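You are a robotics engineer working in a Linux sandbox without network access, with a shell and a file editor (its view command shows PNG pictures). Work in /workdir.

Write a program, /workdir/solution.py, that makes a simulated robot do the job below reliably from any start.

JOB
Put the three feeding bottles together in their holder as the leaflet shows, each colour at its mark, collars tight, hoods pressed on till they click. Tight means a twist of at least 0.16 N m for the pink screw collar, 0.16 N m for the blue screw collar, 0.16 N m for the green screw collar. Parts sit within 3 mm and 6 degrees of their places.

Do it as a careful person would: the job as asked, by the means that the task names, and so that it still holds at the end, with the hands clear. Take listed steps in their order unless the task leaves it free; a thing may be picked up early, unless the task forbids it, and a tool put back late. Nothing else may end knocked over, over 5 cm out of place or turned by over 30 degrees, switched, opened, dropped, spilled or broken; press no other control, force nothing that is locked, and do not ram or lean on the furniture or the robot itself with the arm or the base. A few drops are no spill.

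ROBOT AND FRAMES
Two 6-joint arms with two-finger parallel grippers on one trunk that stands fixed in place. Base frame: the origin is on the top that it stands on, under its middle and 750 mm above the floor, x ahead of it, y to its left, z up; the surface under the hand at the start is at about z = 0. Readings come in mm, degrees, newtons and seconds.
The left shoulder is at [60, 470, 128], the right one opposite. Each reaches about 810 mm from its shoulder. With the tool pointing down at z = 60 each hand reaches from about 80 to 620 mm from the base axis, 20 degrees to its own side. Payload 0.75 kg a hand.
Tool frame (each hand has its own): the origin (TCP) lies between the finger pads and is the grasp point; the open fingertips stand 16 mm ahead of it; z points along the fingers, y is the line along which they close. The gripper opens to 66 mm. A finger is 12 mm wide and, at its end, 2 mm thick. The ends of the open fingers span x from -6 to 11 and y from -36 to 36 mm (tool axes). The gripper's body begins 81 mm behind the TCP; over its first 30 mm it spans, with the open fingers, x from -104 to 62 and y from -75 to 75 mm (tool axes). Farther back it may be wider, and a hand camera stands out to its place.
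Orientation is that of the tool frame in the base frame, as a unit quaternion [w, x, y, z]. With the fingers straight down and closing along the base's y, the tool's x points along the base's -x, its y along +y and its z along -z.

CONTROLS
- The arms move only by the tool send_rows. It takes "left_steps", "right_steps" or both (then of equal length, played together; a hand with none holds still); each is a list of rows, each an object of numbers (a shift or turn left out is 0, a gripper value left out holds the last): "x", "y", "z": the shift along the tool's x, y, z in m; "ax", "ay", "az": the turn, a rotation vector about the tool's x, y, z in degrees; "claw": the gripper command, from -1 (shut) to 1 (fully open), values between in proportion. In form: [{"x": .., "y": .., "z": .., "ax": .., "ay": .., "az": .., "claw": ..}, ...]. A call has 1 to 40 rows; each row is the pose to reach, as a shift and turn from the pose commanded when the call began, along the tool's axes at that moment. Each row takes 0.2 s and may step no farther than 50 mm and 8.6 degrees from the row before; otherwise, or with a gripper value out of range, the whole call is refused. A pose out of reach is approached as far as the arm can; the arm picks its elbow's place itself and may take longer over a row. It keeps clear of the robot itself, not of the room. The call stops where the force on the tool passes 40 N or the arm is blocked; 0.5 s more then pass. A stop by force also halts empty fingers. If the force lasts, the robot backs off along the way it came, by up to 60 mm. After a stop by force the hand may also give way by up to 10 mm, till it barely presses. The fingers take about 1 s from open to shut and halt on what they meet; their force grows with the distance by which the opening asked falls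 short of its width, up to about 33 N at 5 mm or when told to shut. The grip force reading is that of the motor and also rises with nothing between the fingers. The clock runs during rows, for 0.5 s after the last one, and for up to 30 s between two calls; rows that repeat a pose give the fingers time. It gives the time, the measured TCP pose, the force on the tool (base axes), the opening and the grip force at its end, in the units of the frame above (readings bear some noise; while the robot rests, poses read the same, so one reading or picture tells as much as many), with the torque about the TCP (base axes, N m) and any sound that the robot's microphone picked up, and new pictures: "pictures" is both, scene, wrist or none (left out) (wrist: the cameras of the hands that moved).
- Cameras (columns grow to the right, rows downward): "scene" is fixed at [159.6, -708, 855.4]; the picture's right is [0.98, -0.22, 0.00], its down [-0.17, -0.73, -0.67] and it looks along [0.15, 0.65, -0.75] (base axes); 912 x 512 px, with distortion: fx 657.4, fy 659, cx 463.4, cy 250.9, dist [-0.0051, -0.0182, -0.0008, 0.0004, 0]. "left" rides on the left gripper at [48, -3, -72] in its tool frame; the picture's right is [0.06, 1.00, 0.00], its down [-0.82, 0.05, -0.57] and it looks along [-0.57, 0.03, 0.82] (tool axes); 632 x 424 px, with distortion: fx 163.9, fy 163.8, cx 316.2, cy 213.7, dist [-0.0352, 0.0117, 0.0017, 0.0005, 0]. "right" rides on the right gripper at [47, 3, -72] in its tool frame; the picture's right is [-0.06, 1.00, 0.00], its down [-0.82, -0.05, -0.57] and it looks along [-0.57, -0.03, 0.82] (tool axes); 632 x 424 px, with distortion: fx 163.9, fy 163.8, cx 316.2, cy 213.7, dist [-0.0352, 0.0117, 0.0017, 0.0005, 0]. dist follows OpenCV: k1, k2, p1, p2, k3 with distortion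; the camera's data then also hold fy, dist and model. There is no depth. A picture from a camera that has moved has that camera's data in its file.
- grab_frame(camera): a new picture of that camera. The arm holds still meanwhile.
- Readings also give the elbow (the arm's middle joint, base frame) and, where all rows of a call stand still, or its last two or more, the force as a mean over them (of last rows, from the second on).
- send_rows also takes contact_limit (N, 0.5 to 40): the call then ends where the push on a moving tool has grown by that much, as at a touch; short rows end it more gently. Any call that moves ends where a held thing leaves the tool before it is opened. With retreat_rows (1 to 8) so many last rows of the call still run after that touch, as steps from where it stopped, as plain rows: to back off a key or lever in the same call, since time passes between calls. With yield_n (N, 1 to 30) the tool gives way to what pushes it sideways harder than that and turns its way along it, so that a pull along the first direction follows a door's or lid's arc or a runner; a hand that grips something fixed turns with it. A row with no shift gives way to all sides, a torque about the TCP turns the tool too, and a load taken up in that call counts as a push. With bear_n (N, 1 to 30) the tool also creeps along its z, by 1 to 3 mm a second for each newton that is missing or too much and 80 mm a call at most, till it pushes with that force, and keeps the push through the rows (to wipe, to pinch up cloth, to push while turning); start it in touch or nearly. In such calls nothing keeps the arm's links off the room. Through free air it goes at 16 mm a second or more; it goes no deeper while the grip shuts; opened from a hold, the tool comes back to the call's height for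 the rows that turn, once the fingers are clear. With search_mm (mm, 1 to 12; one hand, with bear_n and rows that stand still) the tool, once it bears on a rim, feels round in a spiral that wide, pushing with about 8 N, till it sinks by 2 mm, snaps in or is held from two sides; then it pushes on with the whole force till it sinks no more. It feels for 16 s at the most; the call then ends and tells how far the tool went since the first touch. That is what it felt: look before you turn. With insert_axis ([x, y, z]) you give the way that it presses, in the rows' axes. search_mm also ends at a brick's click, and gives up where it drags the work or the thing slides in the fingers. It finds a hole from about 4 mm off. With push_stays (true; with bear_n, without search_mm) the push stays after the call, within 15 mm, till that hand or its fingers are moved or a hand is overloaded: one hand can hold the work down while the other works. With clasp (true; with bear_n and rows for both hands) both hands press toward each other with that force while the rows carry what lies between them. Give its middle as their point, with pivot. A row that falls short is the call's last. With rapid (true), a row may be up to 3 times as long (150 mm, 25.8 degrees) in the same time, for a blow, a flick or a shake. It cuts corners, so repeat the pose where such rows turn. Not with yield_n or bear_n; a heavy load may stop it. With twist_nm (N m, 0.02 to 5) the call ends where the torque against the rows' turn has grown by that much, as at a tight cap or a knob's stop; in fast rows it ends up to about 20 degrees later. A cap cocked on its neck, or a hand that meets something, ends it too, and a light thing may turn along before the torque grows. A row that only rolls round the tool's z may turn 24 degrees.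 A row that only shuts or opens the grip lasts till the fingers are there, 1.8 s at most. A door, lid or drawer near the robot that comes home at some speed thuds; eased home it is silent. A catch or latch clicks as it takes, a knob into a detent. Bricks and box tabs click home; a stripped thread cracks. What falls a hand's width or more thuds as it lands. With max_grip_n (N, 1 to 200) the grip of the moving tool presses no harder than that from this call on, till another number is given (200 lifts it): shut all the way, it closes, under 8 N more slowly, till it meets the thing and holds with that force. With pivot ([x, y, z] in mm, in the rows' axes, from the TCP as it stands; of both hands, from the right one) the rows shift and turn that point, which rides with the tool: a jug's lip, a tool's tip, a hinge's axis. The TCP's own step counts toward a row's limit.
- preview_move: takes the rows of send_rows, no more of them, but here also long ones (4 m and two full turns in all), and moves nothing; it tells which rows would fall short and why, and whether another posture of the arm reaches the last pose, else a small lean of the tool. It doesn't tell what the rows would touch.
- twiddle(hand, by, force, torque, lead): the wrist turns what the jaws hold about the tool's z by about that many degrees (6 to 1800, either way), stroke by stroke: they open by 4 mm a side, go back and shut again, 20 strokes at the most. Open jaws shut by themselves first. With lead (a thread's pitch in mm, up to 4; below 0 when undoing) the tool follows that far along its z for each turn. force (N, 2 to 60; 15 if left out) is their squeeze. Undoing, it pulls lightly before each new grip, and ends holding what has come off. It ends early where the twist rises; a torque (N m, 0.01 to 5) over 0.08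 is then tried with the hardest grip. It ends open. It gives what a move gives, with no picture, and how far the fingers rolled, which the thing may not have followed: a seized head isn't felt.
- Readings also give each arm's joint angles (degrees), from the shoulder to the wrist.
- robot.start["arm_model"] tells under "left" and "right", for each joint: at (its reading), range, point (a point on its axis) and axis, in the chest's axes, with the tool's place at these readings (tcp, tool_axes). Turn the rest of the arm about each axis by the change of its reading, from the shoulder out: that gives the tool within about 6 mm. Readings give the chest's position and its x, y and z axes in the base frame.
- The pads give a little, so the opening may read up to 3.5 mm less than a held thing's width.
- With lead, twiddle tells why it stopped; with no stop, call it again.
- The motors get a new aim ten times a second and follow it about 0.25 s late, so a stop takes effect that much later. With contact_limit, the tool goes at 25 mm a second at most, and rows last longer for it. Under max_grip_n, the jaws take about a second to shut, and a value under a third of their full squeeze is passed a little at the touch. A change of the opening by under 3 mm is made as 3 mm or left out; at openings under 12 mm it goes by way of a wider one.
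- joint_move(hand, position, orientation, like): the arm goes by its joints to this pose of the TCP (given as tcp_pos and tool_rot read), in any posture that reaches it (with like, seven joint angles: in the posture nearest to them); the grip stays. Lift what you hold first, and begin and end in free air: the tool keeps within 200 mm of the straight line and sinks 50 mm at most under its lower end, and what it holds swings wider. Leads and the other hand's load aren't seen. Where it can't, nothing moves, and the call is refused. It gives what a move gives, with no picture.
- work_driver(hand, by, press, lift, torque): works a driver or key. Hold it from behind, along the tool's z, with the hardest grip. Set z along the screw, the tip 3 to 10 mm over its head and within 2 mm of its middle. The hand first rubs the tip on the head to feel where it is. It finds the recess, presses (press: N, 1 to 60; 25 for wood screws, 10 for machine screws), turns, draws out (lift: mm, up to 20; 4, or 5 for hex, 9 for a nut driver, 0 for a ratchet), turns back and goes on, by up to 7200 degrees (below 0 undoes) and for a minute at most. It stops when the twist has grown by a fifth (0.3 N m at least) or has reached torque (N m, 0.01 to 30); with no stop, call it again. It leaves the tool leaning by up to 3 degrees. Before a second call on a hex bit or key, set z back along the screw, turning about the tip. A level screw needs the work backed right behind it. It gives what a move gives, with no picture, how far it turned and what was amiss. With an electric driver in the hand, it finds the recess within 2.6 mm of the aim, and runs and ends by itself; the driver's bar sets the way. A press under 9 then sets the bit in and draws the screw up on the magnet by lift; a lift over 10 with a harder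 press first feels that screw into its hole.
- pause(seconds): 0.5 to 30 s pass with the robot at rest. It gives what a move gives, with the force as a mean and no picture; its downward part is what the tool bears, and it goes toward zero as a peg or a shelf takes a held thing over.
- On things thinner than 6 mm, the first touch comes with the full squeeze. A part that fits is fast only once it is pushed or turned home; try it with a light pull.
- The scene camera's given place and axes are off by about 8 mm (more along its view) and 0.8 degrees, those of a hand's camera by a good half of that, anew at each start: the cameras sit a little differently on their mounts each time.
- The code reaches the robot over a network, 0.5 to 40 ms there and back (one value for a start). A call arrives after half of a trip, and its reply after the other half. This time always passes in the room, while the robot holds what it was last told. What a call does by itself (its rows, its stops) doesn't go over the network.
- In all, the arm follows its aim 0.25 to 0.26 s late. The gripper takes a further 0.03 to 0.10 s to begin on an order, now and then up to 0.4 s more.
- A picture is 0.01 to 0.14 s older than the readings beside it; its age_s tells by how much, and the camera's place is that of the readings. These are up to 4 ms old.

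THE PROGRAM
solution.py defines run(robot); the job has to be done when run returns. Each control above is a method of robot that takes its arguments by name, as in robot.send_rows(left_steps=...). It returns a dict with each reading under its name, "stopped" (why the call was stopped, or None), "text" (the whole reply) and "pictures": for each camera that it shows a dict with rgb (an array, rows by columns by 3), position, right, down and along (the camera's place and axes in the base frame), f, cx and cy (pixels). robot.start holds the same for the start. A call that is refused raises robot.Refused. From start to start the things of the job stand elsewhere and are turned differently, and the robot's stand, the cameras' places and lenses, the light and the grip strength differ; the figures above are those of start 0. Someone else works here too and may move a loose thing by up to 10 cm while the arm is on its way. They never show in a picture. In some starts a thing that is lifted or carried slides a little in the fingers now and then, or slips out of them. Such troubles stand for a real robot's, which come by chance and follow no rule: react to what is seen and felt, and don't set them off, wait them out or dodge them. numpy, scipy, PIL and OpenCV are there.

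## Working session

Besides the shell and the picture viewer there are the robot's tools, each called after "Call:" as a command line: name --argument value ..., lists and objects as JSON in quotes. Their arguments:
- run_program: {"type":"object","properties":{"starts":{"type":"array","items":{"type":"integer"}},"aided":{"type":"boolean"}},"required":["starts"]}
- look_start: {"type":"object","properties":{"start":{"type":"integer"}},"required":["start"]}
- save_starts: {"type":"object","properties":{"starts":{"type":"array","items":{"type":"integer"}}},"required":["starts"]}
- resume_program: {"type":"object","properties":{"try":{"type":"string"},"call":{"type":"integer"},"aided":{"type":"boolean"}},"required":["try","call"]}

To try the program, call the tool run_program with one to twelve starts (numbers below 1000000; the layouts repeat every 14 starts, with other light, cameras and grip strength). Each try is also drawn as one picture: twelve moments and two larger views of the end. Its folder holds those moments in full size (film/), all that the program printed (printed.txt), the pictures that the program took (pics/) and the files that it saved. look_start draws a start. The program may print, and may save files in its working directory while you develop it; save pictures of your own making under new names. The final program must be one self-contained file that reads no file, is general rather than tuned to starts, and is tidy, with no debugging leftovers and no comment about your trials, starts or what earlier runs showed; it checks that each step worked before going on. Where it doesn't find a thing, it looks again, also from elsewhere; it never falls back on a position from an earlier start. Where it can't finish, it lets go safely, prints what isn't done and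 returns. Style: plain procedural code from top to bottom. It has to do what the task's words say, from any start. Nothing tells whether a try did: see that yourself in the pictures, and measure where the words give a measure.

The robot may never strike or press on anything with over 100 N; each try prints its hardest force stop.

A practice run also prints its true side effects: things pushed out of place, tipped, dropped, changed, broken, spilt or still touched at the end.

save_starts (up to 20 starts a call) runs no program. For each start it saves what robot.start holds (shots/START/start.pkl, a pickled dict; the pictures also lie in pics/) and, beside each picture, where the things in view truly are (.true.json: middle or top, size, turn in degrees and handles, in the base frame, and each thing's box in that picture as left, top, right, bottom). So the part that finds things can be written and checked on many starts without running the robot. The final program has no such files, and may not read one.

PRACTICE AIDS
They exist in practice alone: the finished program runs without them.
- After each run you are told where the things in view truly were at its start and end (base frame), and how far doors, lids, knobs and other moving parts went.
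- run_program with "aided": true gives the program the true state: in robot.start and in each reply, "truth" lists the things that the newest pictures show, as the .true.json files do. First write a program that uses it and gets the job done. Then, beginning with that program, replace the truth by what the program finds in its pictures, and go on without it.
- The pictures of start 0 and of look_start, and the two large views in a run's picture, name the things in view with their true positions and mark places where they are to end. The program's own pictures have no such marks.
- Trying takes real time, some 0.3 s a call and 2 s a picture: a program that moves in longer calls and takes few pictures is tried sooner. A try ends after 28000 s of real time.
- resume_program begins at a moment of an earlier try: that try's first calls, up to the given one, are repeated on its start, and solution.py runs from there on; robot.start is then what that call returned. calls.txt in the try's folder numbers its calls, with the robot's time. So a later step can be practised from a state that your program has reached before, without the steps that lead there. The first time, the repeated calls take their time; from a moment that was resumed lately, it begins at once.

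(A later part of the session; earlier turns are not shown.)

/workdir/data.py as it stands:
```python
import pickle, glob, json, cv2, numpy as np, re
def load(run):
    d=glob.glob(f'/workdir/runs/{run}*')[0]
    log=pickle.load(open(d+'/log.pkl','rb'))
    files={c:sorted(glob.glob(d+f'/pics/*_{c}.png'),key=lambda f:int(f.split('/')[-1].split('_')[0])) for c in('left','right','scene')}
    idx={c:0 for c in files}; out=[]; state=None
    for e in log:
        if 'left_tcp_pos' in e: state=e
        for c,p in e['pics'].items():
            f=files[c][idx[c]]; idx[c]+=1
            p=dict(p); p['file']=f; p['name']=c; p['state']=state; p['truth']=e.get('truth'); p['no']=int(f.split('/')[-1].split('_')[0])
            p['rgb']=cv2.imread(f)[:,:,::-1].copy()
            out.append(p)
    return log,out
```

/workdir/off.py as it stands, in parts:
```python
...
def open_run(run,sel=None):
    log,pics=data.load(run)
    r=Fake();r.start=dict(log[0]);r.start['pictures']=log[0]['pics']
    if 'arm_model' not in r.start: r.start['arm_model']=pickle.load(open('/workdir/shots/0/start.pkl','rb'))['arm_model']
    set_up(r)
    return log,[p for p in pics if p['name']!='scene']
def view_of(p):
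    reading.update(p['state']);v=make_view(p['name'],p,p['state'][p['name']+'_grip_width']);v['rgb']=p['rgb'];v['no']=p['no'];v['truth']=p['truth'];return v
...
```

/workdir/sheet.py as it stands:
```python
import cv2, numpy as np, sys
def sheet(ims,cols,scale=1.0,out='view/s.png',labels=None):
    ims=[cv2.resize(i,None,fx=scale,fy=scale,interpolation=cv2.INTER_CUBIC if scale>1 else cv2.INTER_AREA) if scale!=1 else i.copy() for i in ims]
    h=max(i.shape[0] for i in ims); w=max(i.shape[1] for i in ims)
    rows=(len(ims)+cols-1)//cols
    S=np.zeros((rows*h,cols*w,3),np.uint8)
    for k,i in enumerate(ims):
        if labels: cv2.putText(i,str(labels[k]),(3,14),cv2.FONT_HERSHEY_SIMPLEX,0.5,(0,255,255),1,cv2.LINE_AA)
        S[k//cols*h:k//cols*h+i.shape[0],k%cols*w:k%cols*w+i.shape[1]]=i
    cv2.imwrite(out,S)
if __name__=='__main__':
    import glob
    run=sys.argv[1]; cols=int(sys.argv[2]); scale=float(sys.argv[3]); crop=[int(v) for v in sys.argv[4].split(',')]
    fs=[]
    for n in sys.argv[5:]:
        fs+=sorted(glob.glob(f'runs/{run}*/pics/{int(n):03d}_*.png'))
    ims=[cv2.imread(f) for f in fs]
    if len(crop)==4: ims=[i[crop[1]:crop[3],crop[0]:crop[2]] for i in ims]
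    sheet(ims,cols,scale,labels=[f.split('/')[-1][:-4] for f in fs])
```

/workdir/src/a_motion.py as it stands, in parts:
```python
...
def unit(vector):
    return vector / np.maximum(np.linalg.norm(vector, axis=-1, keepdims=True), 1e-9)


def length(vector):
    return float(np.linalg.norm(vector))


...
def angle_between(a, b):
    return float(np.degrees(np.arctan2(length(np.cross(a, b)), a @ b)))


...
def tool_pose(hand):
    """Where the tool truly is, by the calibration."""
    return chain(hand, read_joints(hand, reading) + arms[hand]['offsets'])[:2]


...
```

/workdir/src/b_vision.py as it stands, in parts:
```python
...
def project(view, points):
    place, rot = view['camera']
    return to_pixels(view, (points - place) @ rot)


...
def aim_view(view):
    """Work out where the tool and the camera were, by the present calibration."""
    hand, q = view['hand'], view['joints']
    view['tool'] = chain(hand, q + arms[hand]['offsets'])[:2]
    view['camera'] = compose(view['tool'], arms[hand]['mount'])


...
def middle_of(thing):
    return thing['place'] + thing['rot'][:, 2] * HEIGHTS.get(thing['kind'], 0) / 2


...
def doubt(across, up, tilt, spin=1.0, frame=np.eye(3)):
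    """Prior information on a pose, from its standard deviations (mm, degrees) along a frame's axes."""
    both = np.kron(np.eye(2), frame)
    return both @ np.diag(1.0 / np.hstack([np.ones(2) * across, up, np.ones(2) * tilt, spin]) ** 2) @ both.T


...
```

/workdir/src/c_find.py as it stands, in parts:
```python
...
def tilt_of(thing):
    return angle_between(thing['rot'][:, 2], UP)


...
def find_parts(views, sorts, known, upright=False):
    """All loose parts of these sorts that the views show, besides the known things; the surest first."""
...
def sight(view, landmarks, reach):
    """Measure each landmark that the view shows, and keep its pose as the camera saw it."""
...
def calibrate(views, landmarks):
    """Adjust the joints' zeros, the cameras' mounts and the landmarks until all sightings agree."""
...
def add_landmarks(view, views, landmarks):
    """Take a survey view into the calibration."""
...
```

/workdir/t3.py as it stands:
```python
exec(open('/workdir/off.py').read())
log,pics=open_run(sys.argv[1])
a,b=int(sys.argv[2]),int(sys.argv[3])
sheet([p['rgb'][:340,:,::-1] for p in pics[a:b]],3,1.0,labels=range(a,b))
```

View /workdir/view/s.png

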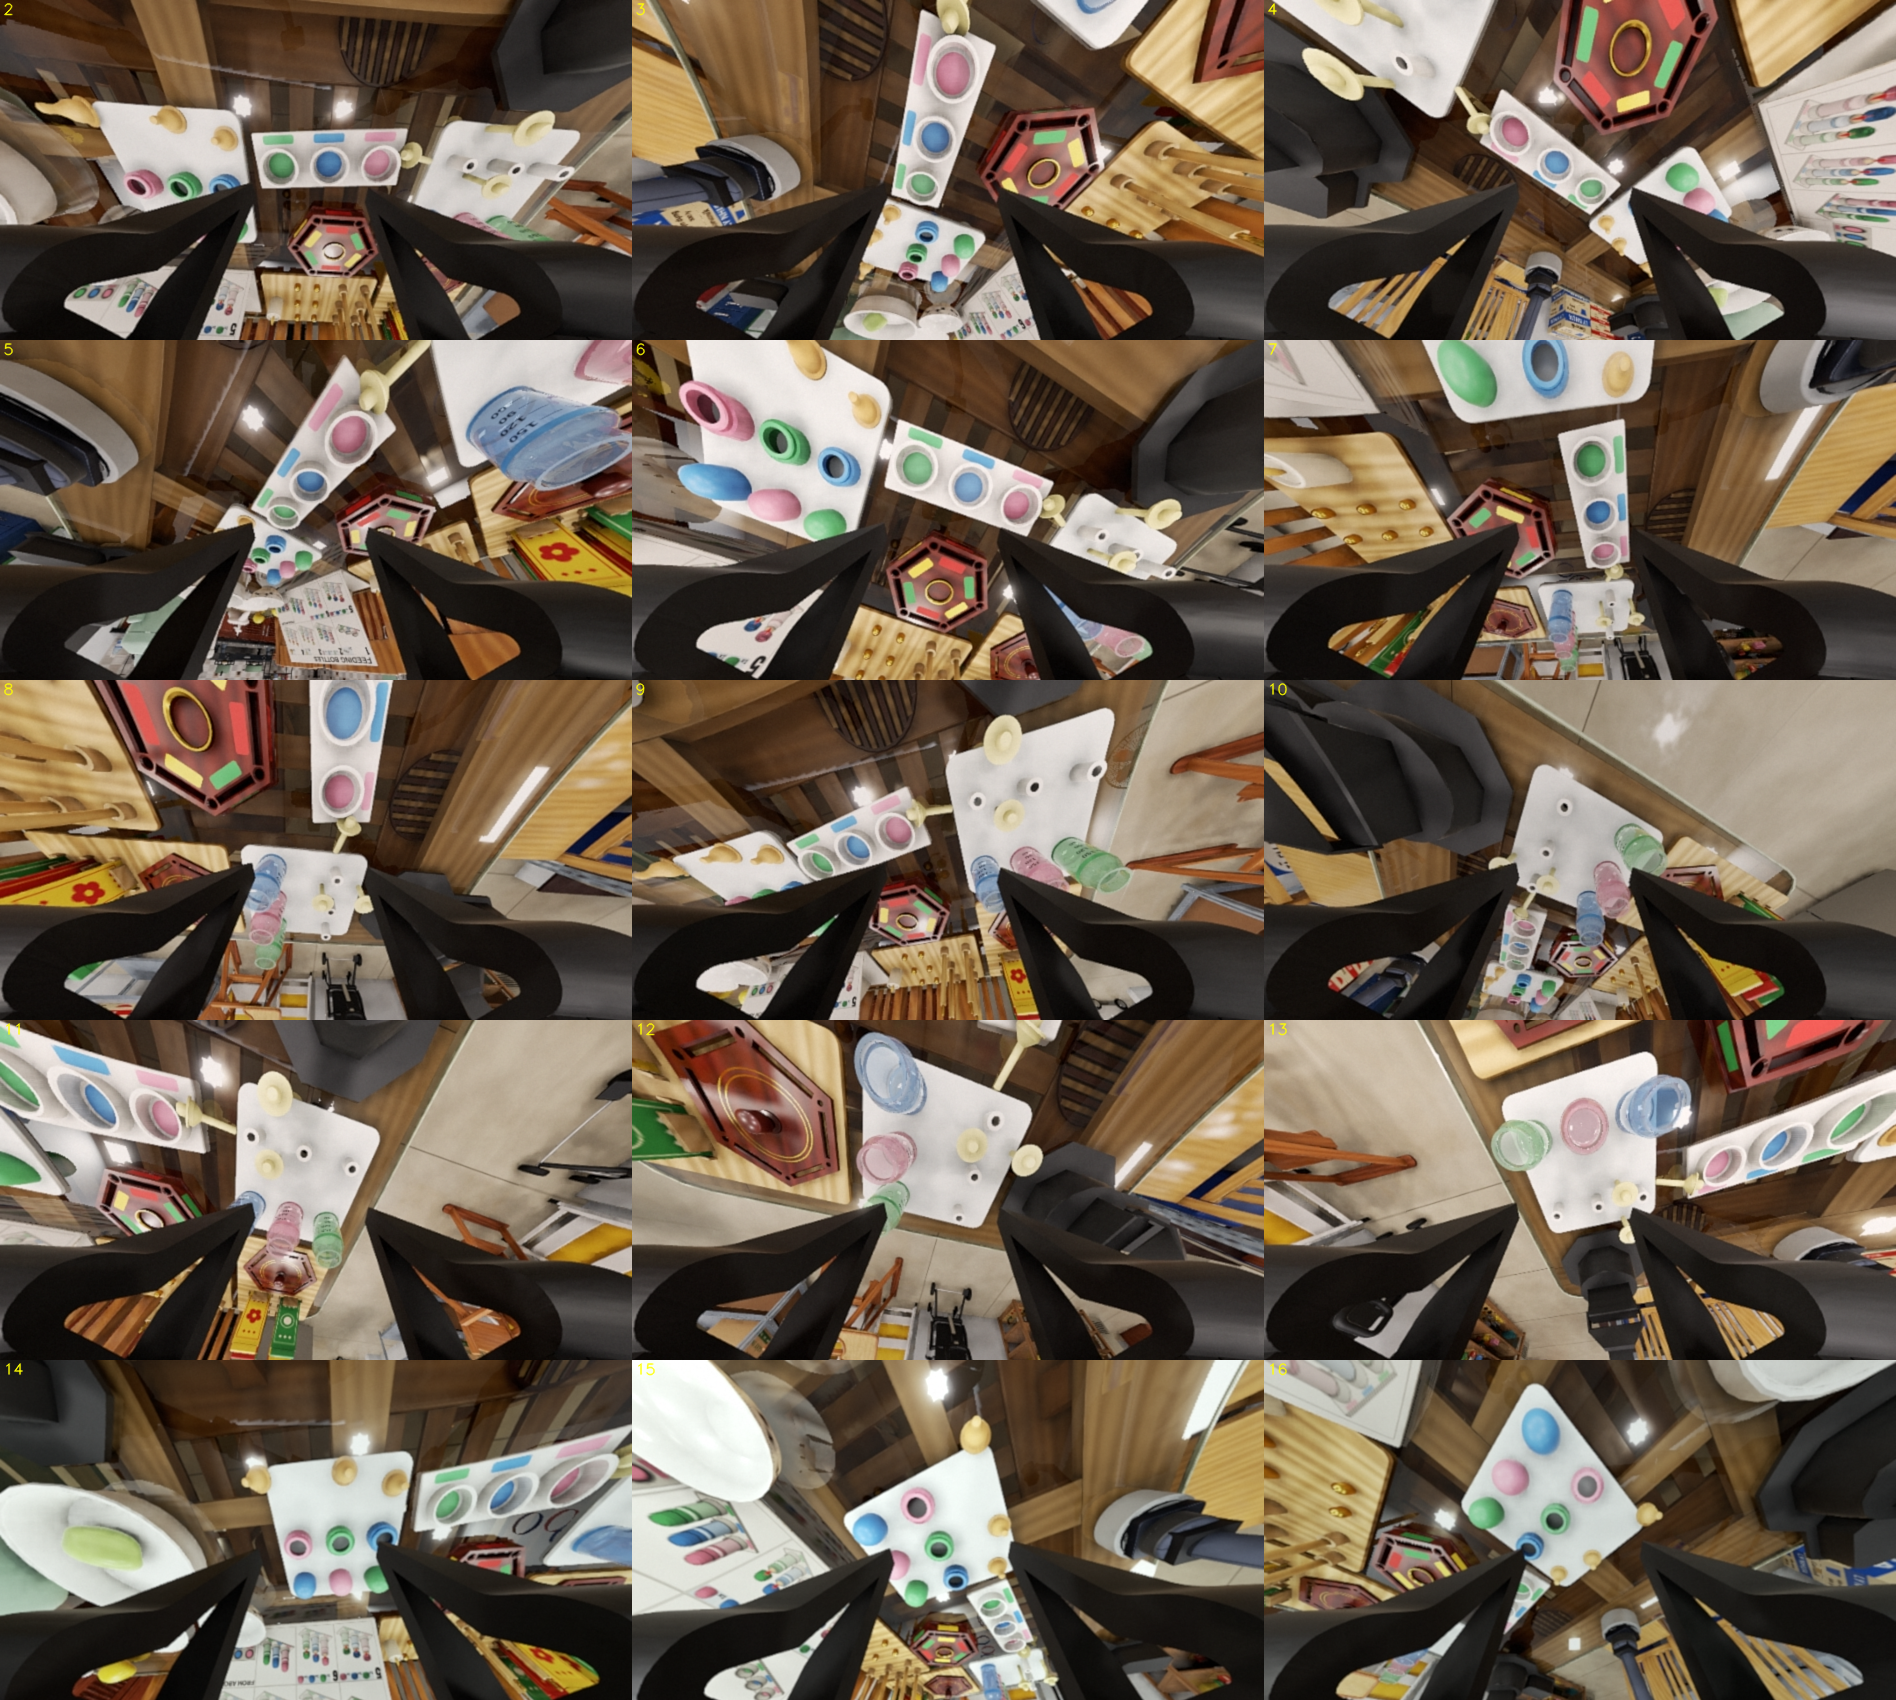

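```bash
cd /workdir; python3 t3.py 012_start2 20 36
```

```text
(no output)
```

View /workdir/view/s.png

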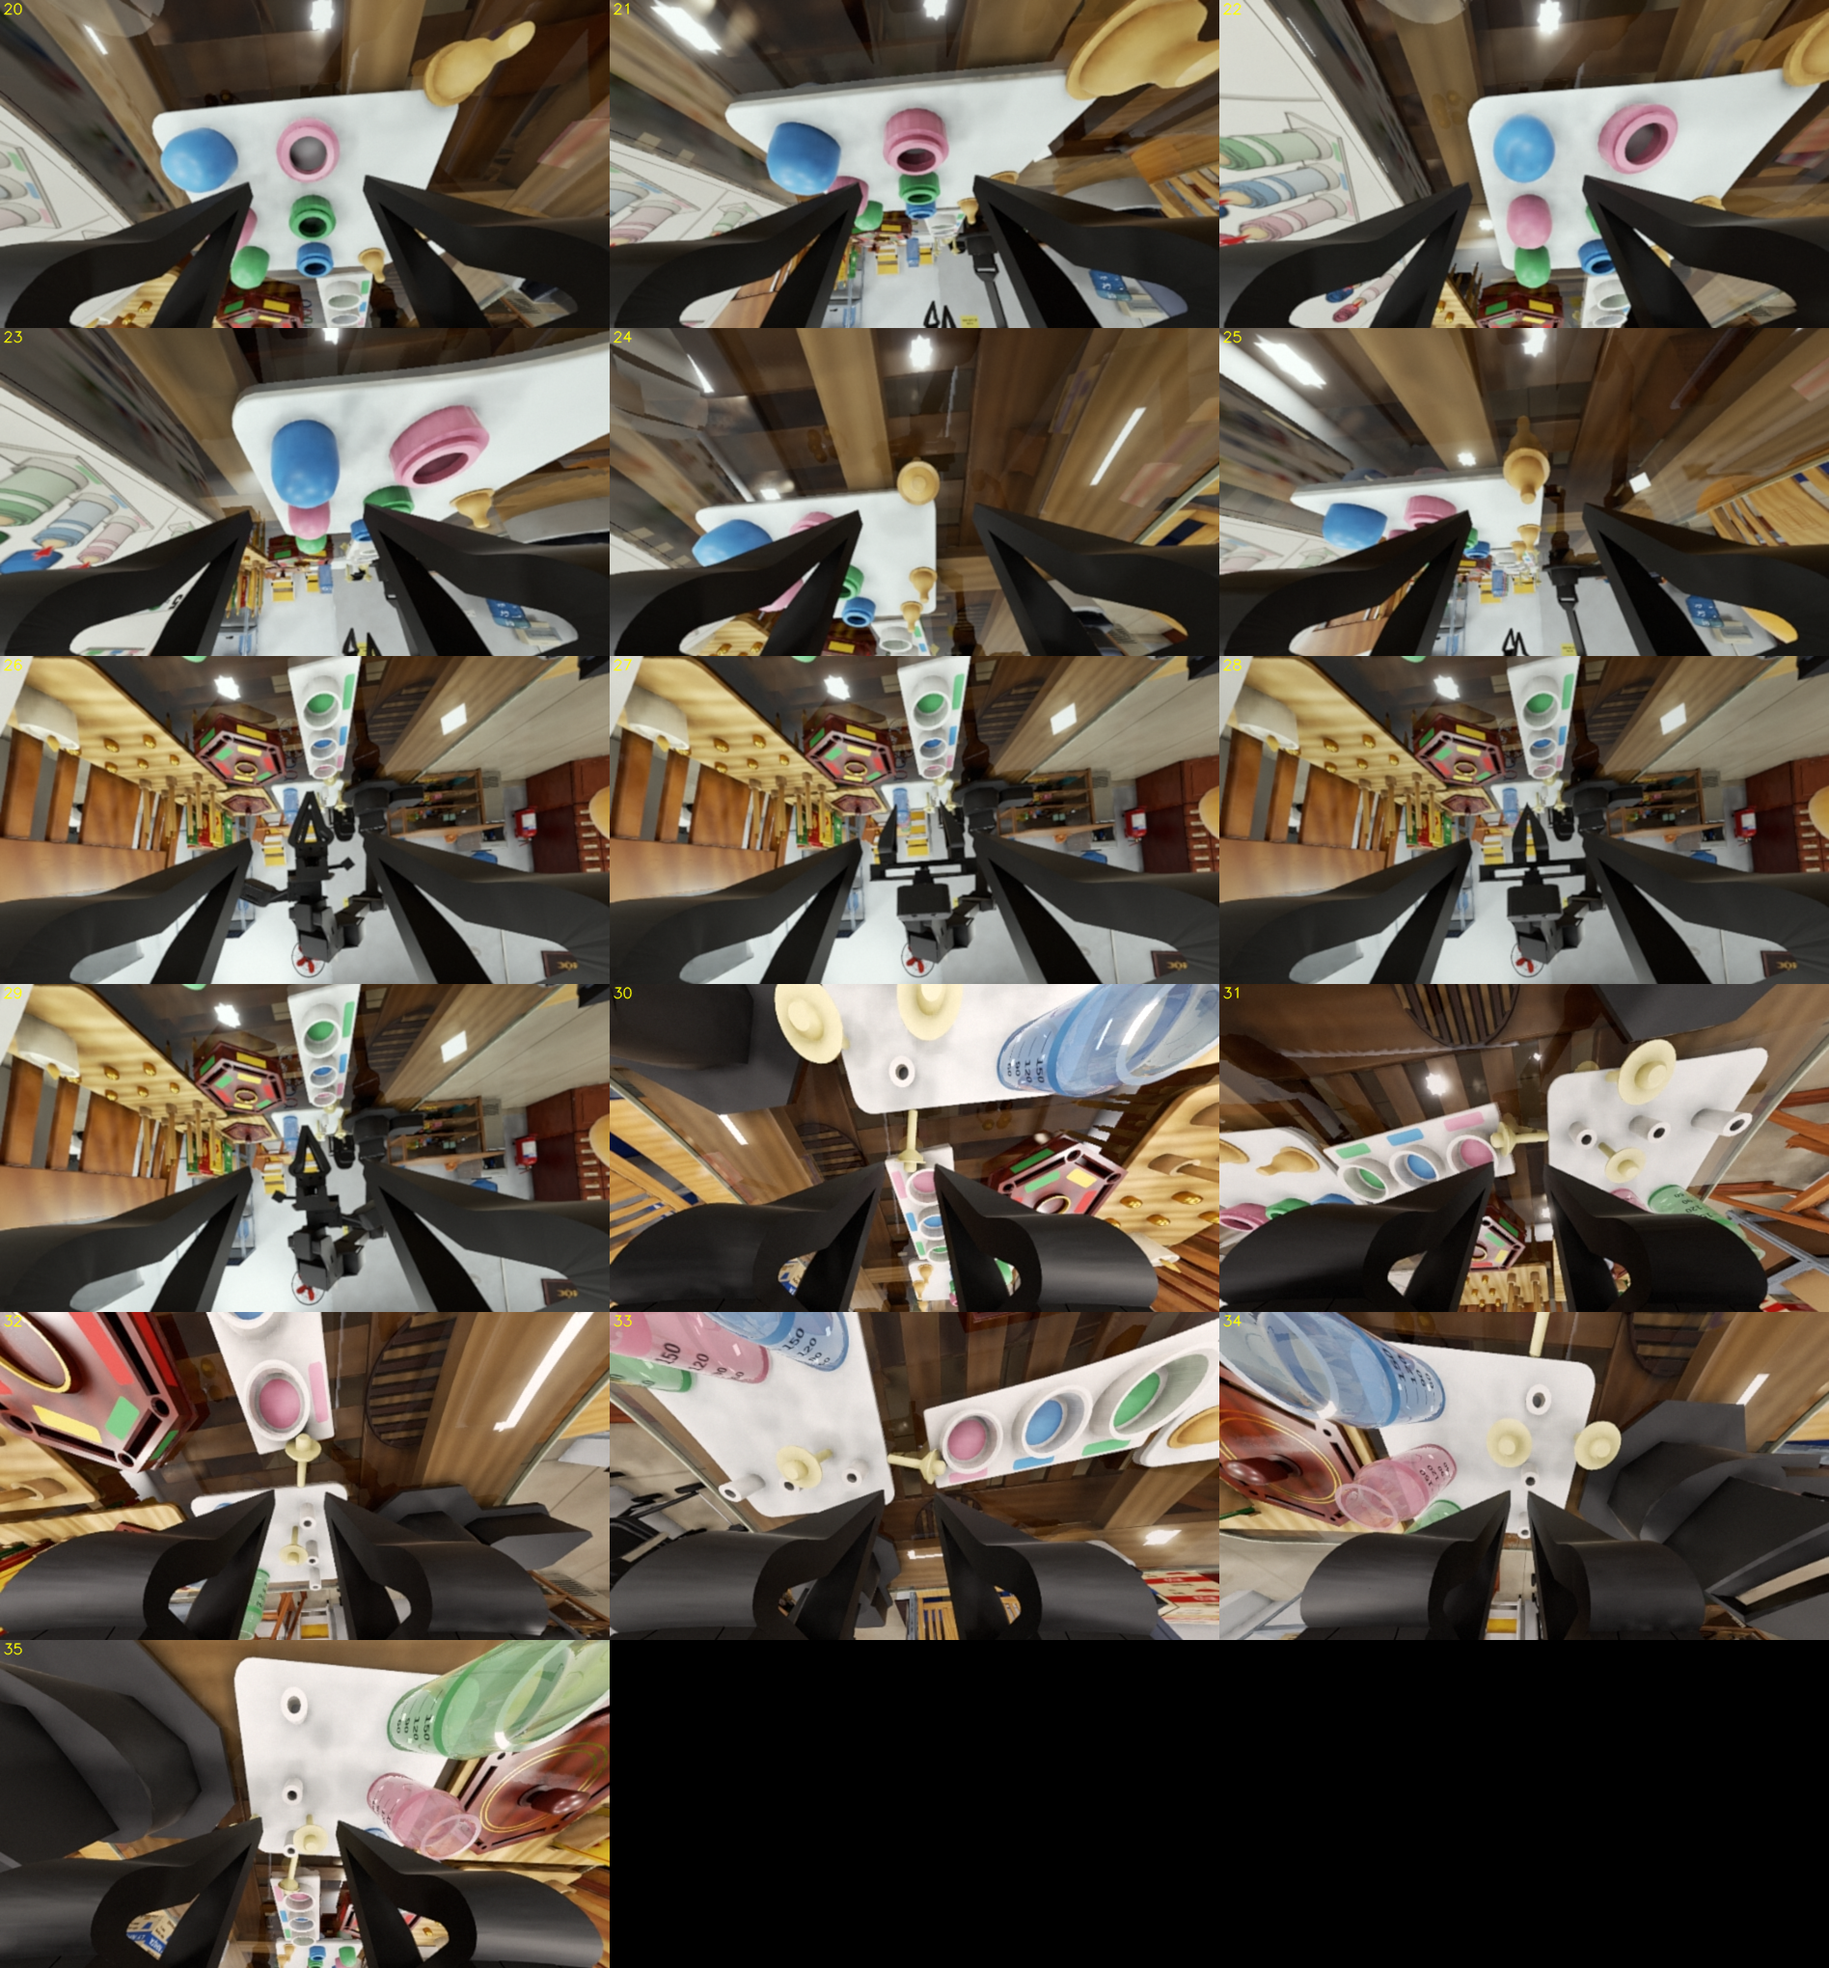

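```bash
cd /workdir; cat >> off.py <<'EOF'
def calibrated(run,n=20):
    """views of a run with the survey calibration (cached)"""
    import os
    log,pics=open_run(run);V=[view_of(p) for p in pics];f=f'/workdir/cache/{run}.pkl'
    if os.path.exists(f):
        a,lm=pickle.load(open(f,'rb'))
        for h in HANDS: arms[h].update(a[h])
    else:
        views=[];lm=[]
        for v in V[2:n]: add_landmarks(v,views,lm)
        for v in views: sight(v,lm,8)
        calibrate(views,lm);pickle.dump((arms,lm),open(f,'wb'))
    for v,p in zip(V,pics): aim_view(v);v['state']=p['state']
    return V,lm
def rectify(v,origin,ex,ey,box,s=4,grid=10,gain=1):
    xs=np.arange(box[0],box[2],1/s);ys=np.arange(box[3],box[1],-1/s)
    P=origin+xs[None,:,None]*ex+ys[:,None,None]*ey
    uv=project(v,P).astype(np.float32);im=cv2.remap(v['rgb'][:,:,::-1].copy(),uv,None,cv2.INTER_CUBIC)
    if gain!=1: im=(255*(im/255.)**(1/gain)).astype(np.uint8)
    o=im.copy()
    for x in range(int(np.ceil(box[0]/grid))*grid,int(box[2]),grid):
        cv2.line(o,(int((x-box[0])*s),0),(int((x-box[0])*s),len(ys)),(0,255,255) if x else (0,0,255),1);cv2.putText(im,str(x),(int((x-box[0])*s)+1,10),0,.35,(0,255,255));cv2.putText(o,str(x),(int((x-box[0])*s)+1,10),0,.35,(0,255,255))
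    for y in range(int(np.ceil(box[1]/grid))*grid,int(box[3]),grid):
        cv2.line(o,(0,int((box[3]-y)*s)),(len(xs),int((box[3]-y)*s)),(0,255,255) if y else (0,0,255),1);cv2.putText(im,str(y),(1,int((box[3]-y)*s)-1),0,.35,(0,255,255));cv2.putText(o,str(y),(1,int((box[3]-y)*s)-1),0,.35,(0,255,255))
    return cv2.addWeighted(im,.7,o,.3,0)
EOF
mkdir -p cache; cat > t4.py <<'EOF'
exec(open('/workdir/off.py').read())
V,lm=calibrated('012_start2')
ims=[]
for k,ax in((26,0),(27,1),(28,1),(29,0)):
    v=V[k];reading.update(v['state']);p,R=tool_pose('left')
    print(v['state']['left_grip_width'],(v['camera'][0]-p)@R)
    ims.append(rectify(v,p,R[:,ax],-R[:,2],(-130,-30,130,230),3.4,20,1.8))
sheet(ims,2)
EOF
python3 t4.py
```

```text
65.9 [  -0.56 -231.88  -80.76]
65.9 [-231.53   -0.76  -78.01]
0.0 [-231.39    1.13  -77.45]
30.0 [ -1.17 230.13 -78.29]
```

View /workdir/view/s.png

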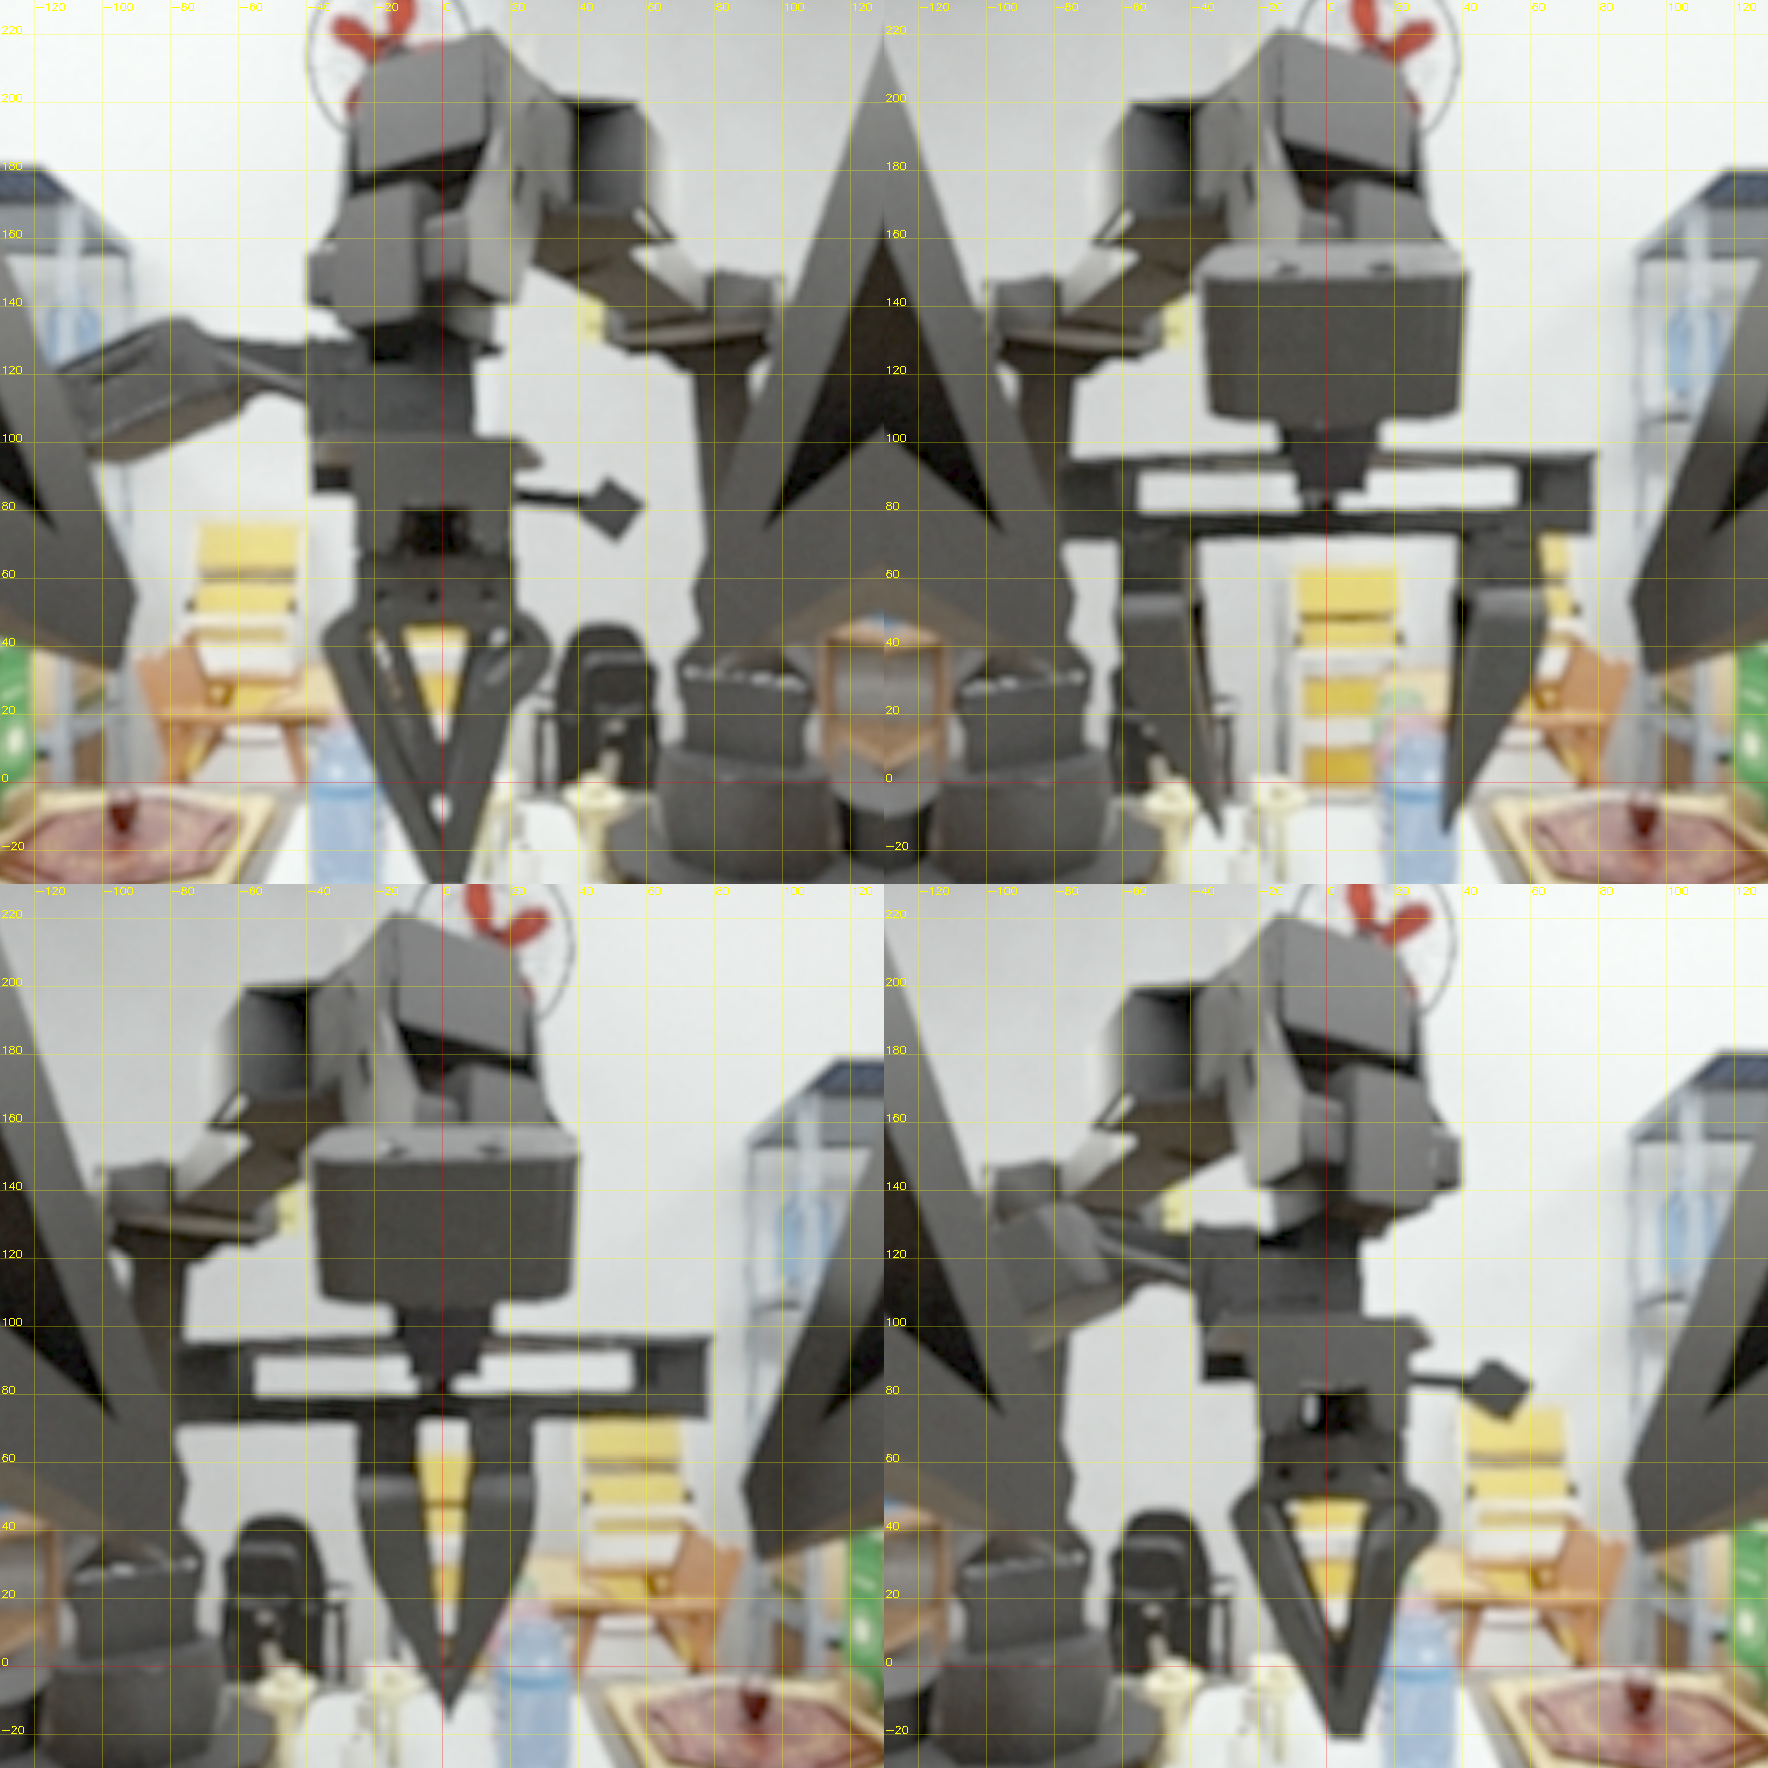

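```bash
cd /workdir; cat > t4.py <<'EOF'
exec(open('/workdir/off.py').read())
ims=[]
def side_pic(v,t,box,s):
    a=t['rot'][:,2];ex=unit(np.cross(a,v['camera'][0]-middle_of(t)))
    im=rectify(v,t['place'],ex,a,box,s,10)
    print(t['kind'],'elev',90-angle_between(a,v['camera'][0]-middle_of(t)),length(v['camera'][0]-middle_of(t)),t['support'])
    return im
for run,guess,ks in(('012_start2',((242.9,342.5,4.8),-100,66),(30,31,33)),('012_start11',((193,366.6,5),-155,75),None),('012_start11',((178,472.6,9),-15,72),None)):
    V,lm=calibrated(run)
    ps=find_parts(V[8:14],[('tube',None)],[])
    t=min(ps,key=lambda p:length(p['place']-guess[0]))
    near=[v for v in V[30:] if length(v['camera'][0]-middle_of(t))<235]
    t=fit(t,near,doubt(3,3,5),4);print(t['place'],tilt_of(t),middle_of(t))
    near.sort(key=lambda v:abs(90-angle_between(t['rot'][:,2],v['camera'][0]-middle_of(t))))
    for v in near[:2]: ims.append(side_pic(v,t,(-30,-8,30,82),8))
sheet(ims,3)
EOF
python3 t4.py
```

```text
[243.   341.29   4.13] 65.05146140221514 [237.22 308.24  19.74]
tube elev 3.289550000675945 212.50388453136748 0.7566071476780226
tube elev 7.26176715152009 203.43965688151528 0.7566071476780226
[193.41 366.1    4.32] 74.60533944781655 [161.15 350.87  14.14]
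tube elev -1.3143182034006031 214.24522250878087 0.7609249971407845
tube elev -1.671001597633179 211.2888298153172 0.7609249971407845
[179.12 472.78   8.28] 70.84291099616829 [213.32 465.59  20.42]
tube elev 0.6868851902103756 220.83624562015115 0.6771099206361849
tube elev 2.220762248917282 206.58969591491106 0.6771099206361849
```

View /workdir/view/s.png

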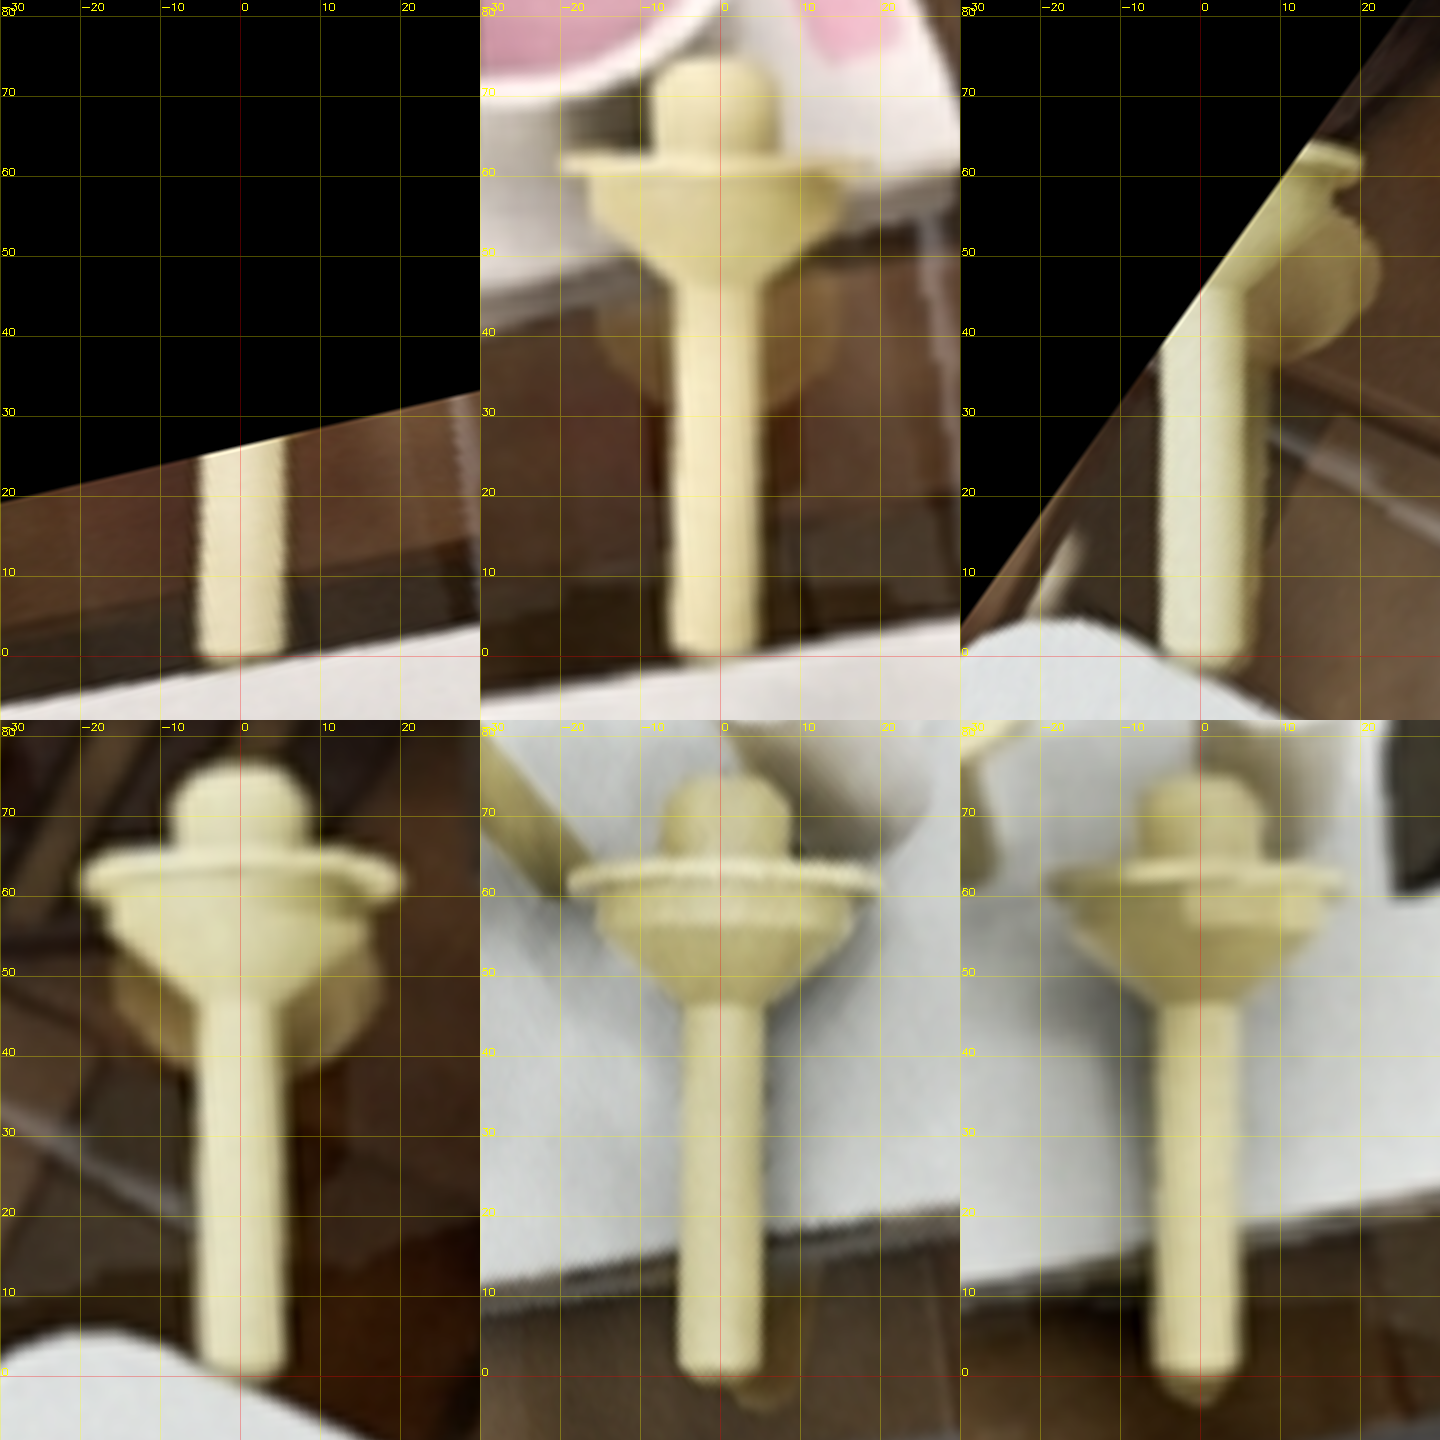

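```bash
cd /workdir; cat > t4.py <<'EOF'
exec(open('/workdir/off.py').read())
ims=[]
def side_pic(v,t,box,s):
    a=t['rot'][:,2];ex=unit(np.cross(a,v['camera'][0]-middle_of(t)))
    return rectify(v,t['place'],ex,a,box,s,10)
V,lm=calibrated('012_start11')
print(len(V))
for k in (21,23,25):
    ims.append(cv2.resize(V[k]['rgb'][70:200,235:405,::-1],None,fx=3.7,fy=3.7,interpolation=cv2.INTER_CUBIC))
for k in (20,22,24):
    ims.append(cv2.resize(V[k]['rgb'][80:210,235:405,::-1],None,fx=3.7,fy=3.7,interpolation=cv2.INTER_CUBIC))
for k in (33,34,35,36,37,38):
    ims.append(cv2.resize(V[k]['rgb'][60:220,215:425,::-1],None,fx=3,fy=3,interpolation=cv2.INTER_CUBIC))
sheet(ims,3)
EOF
python3 t4.py
```

```text
39
```

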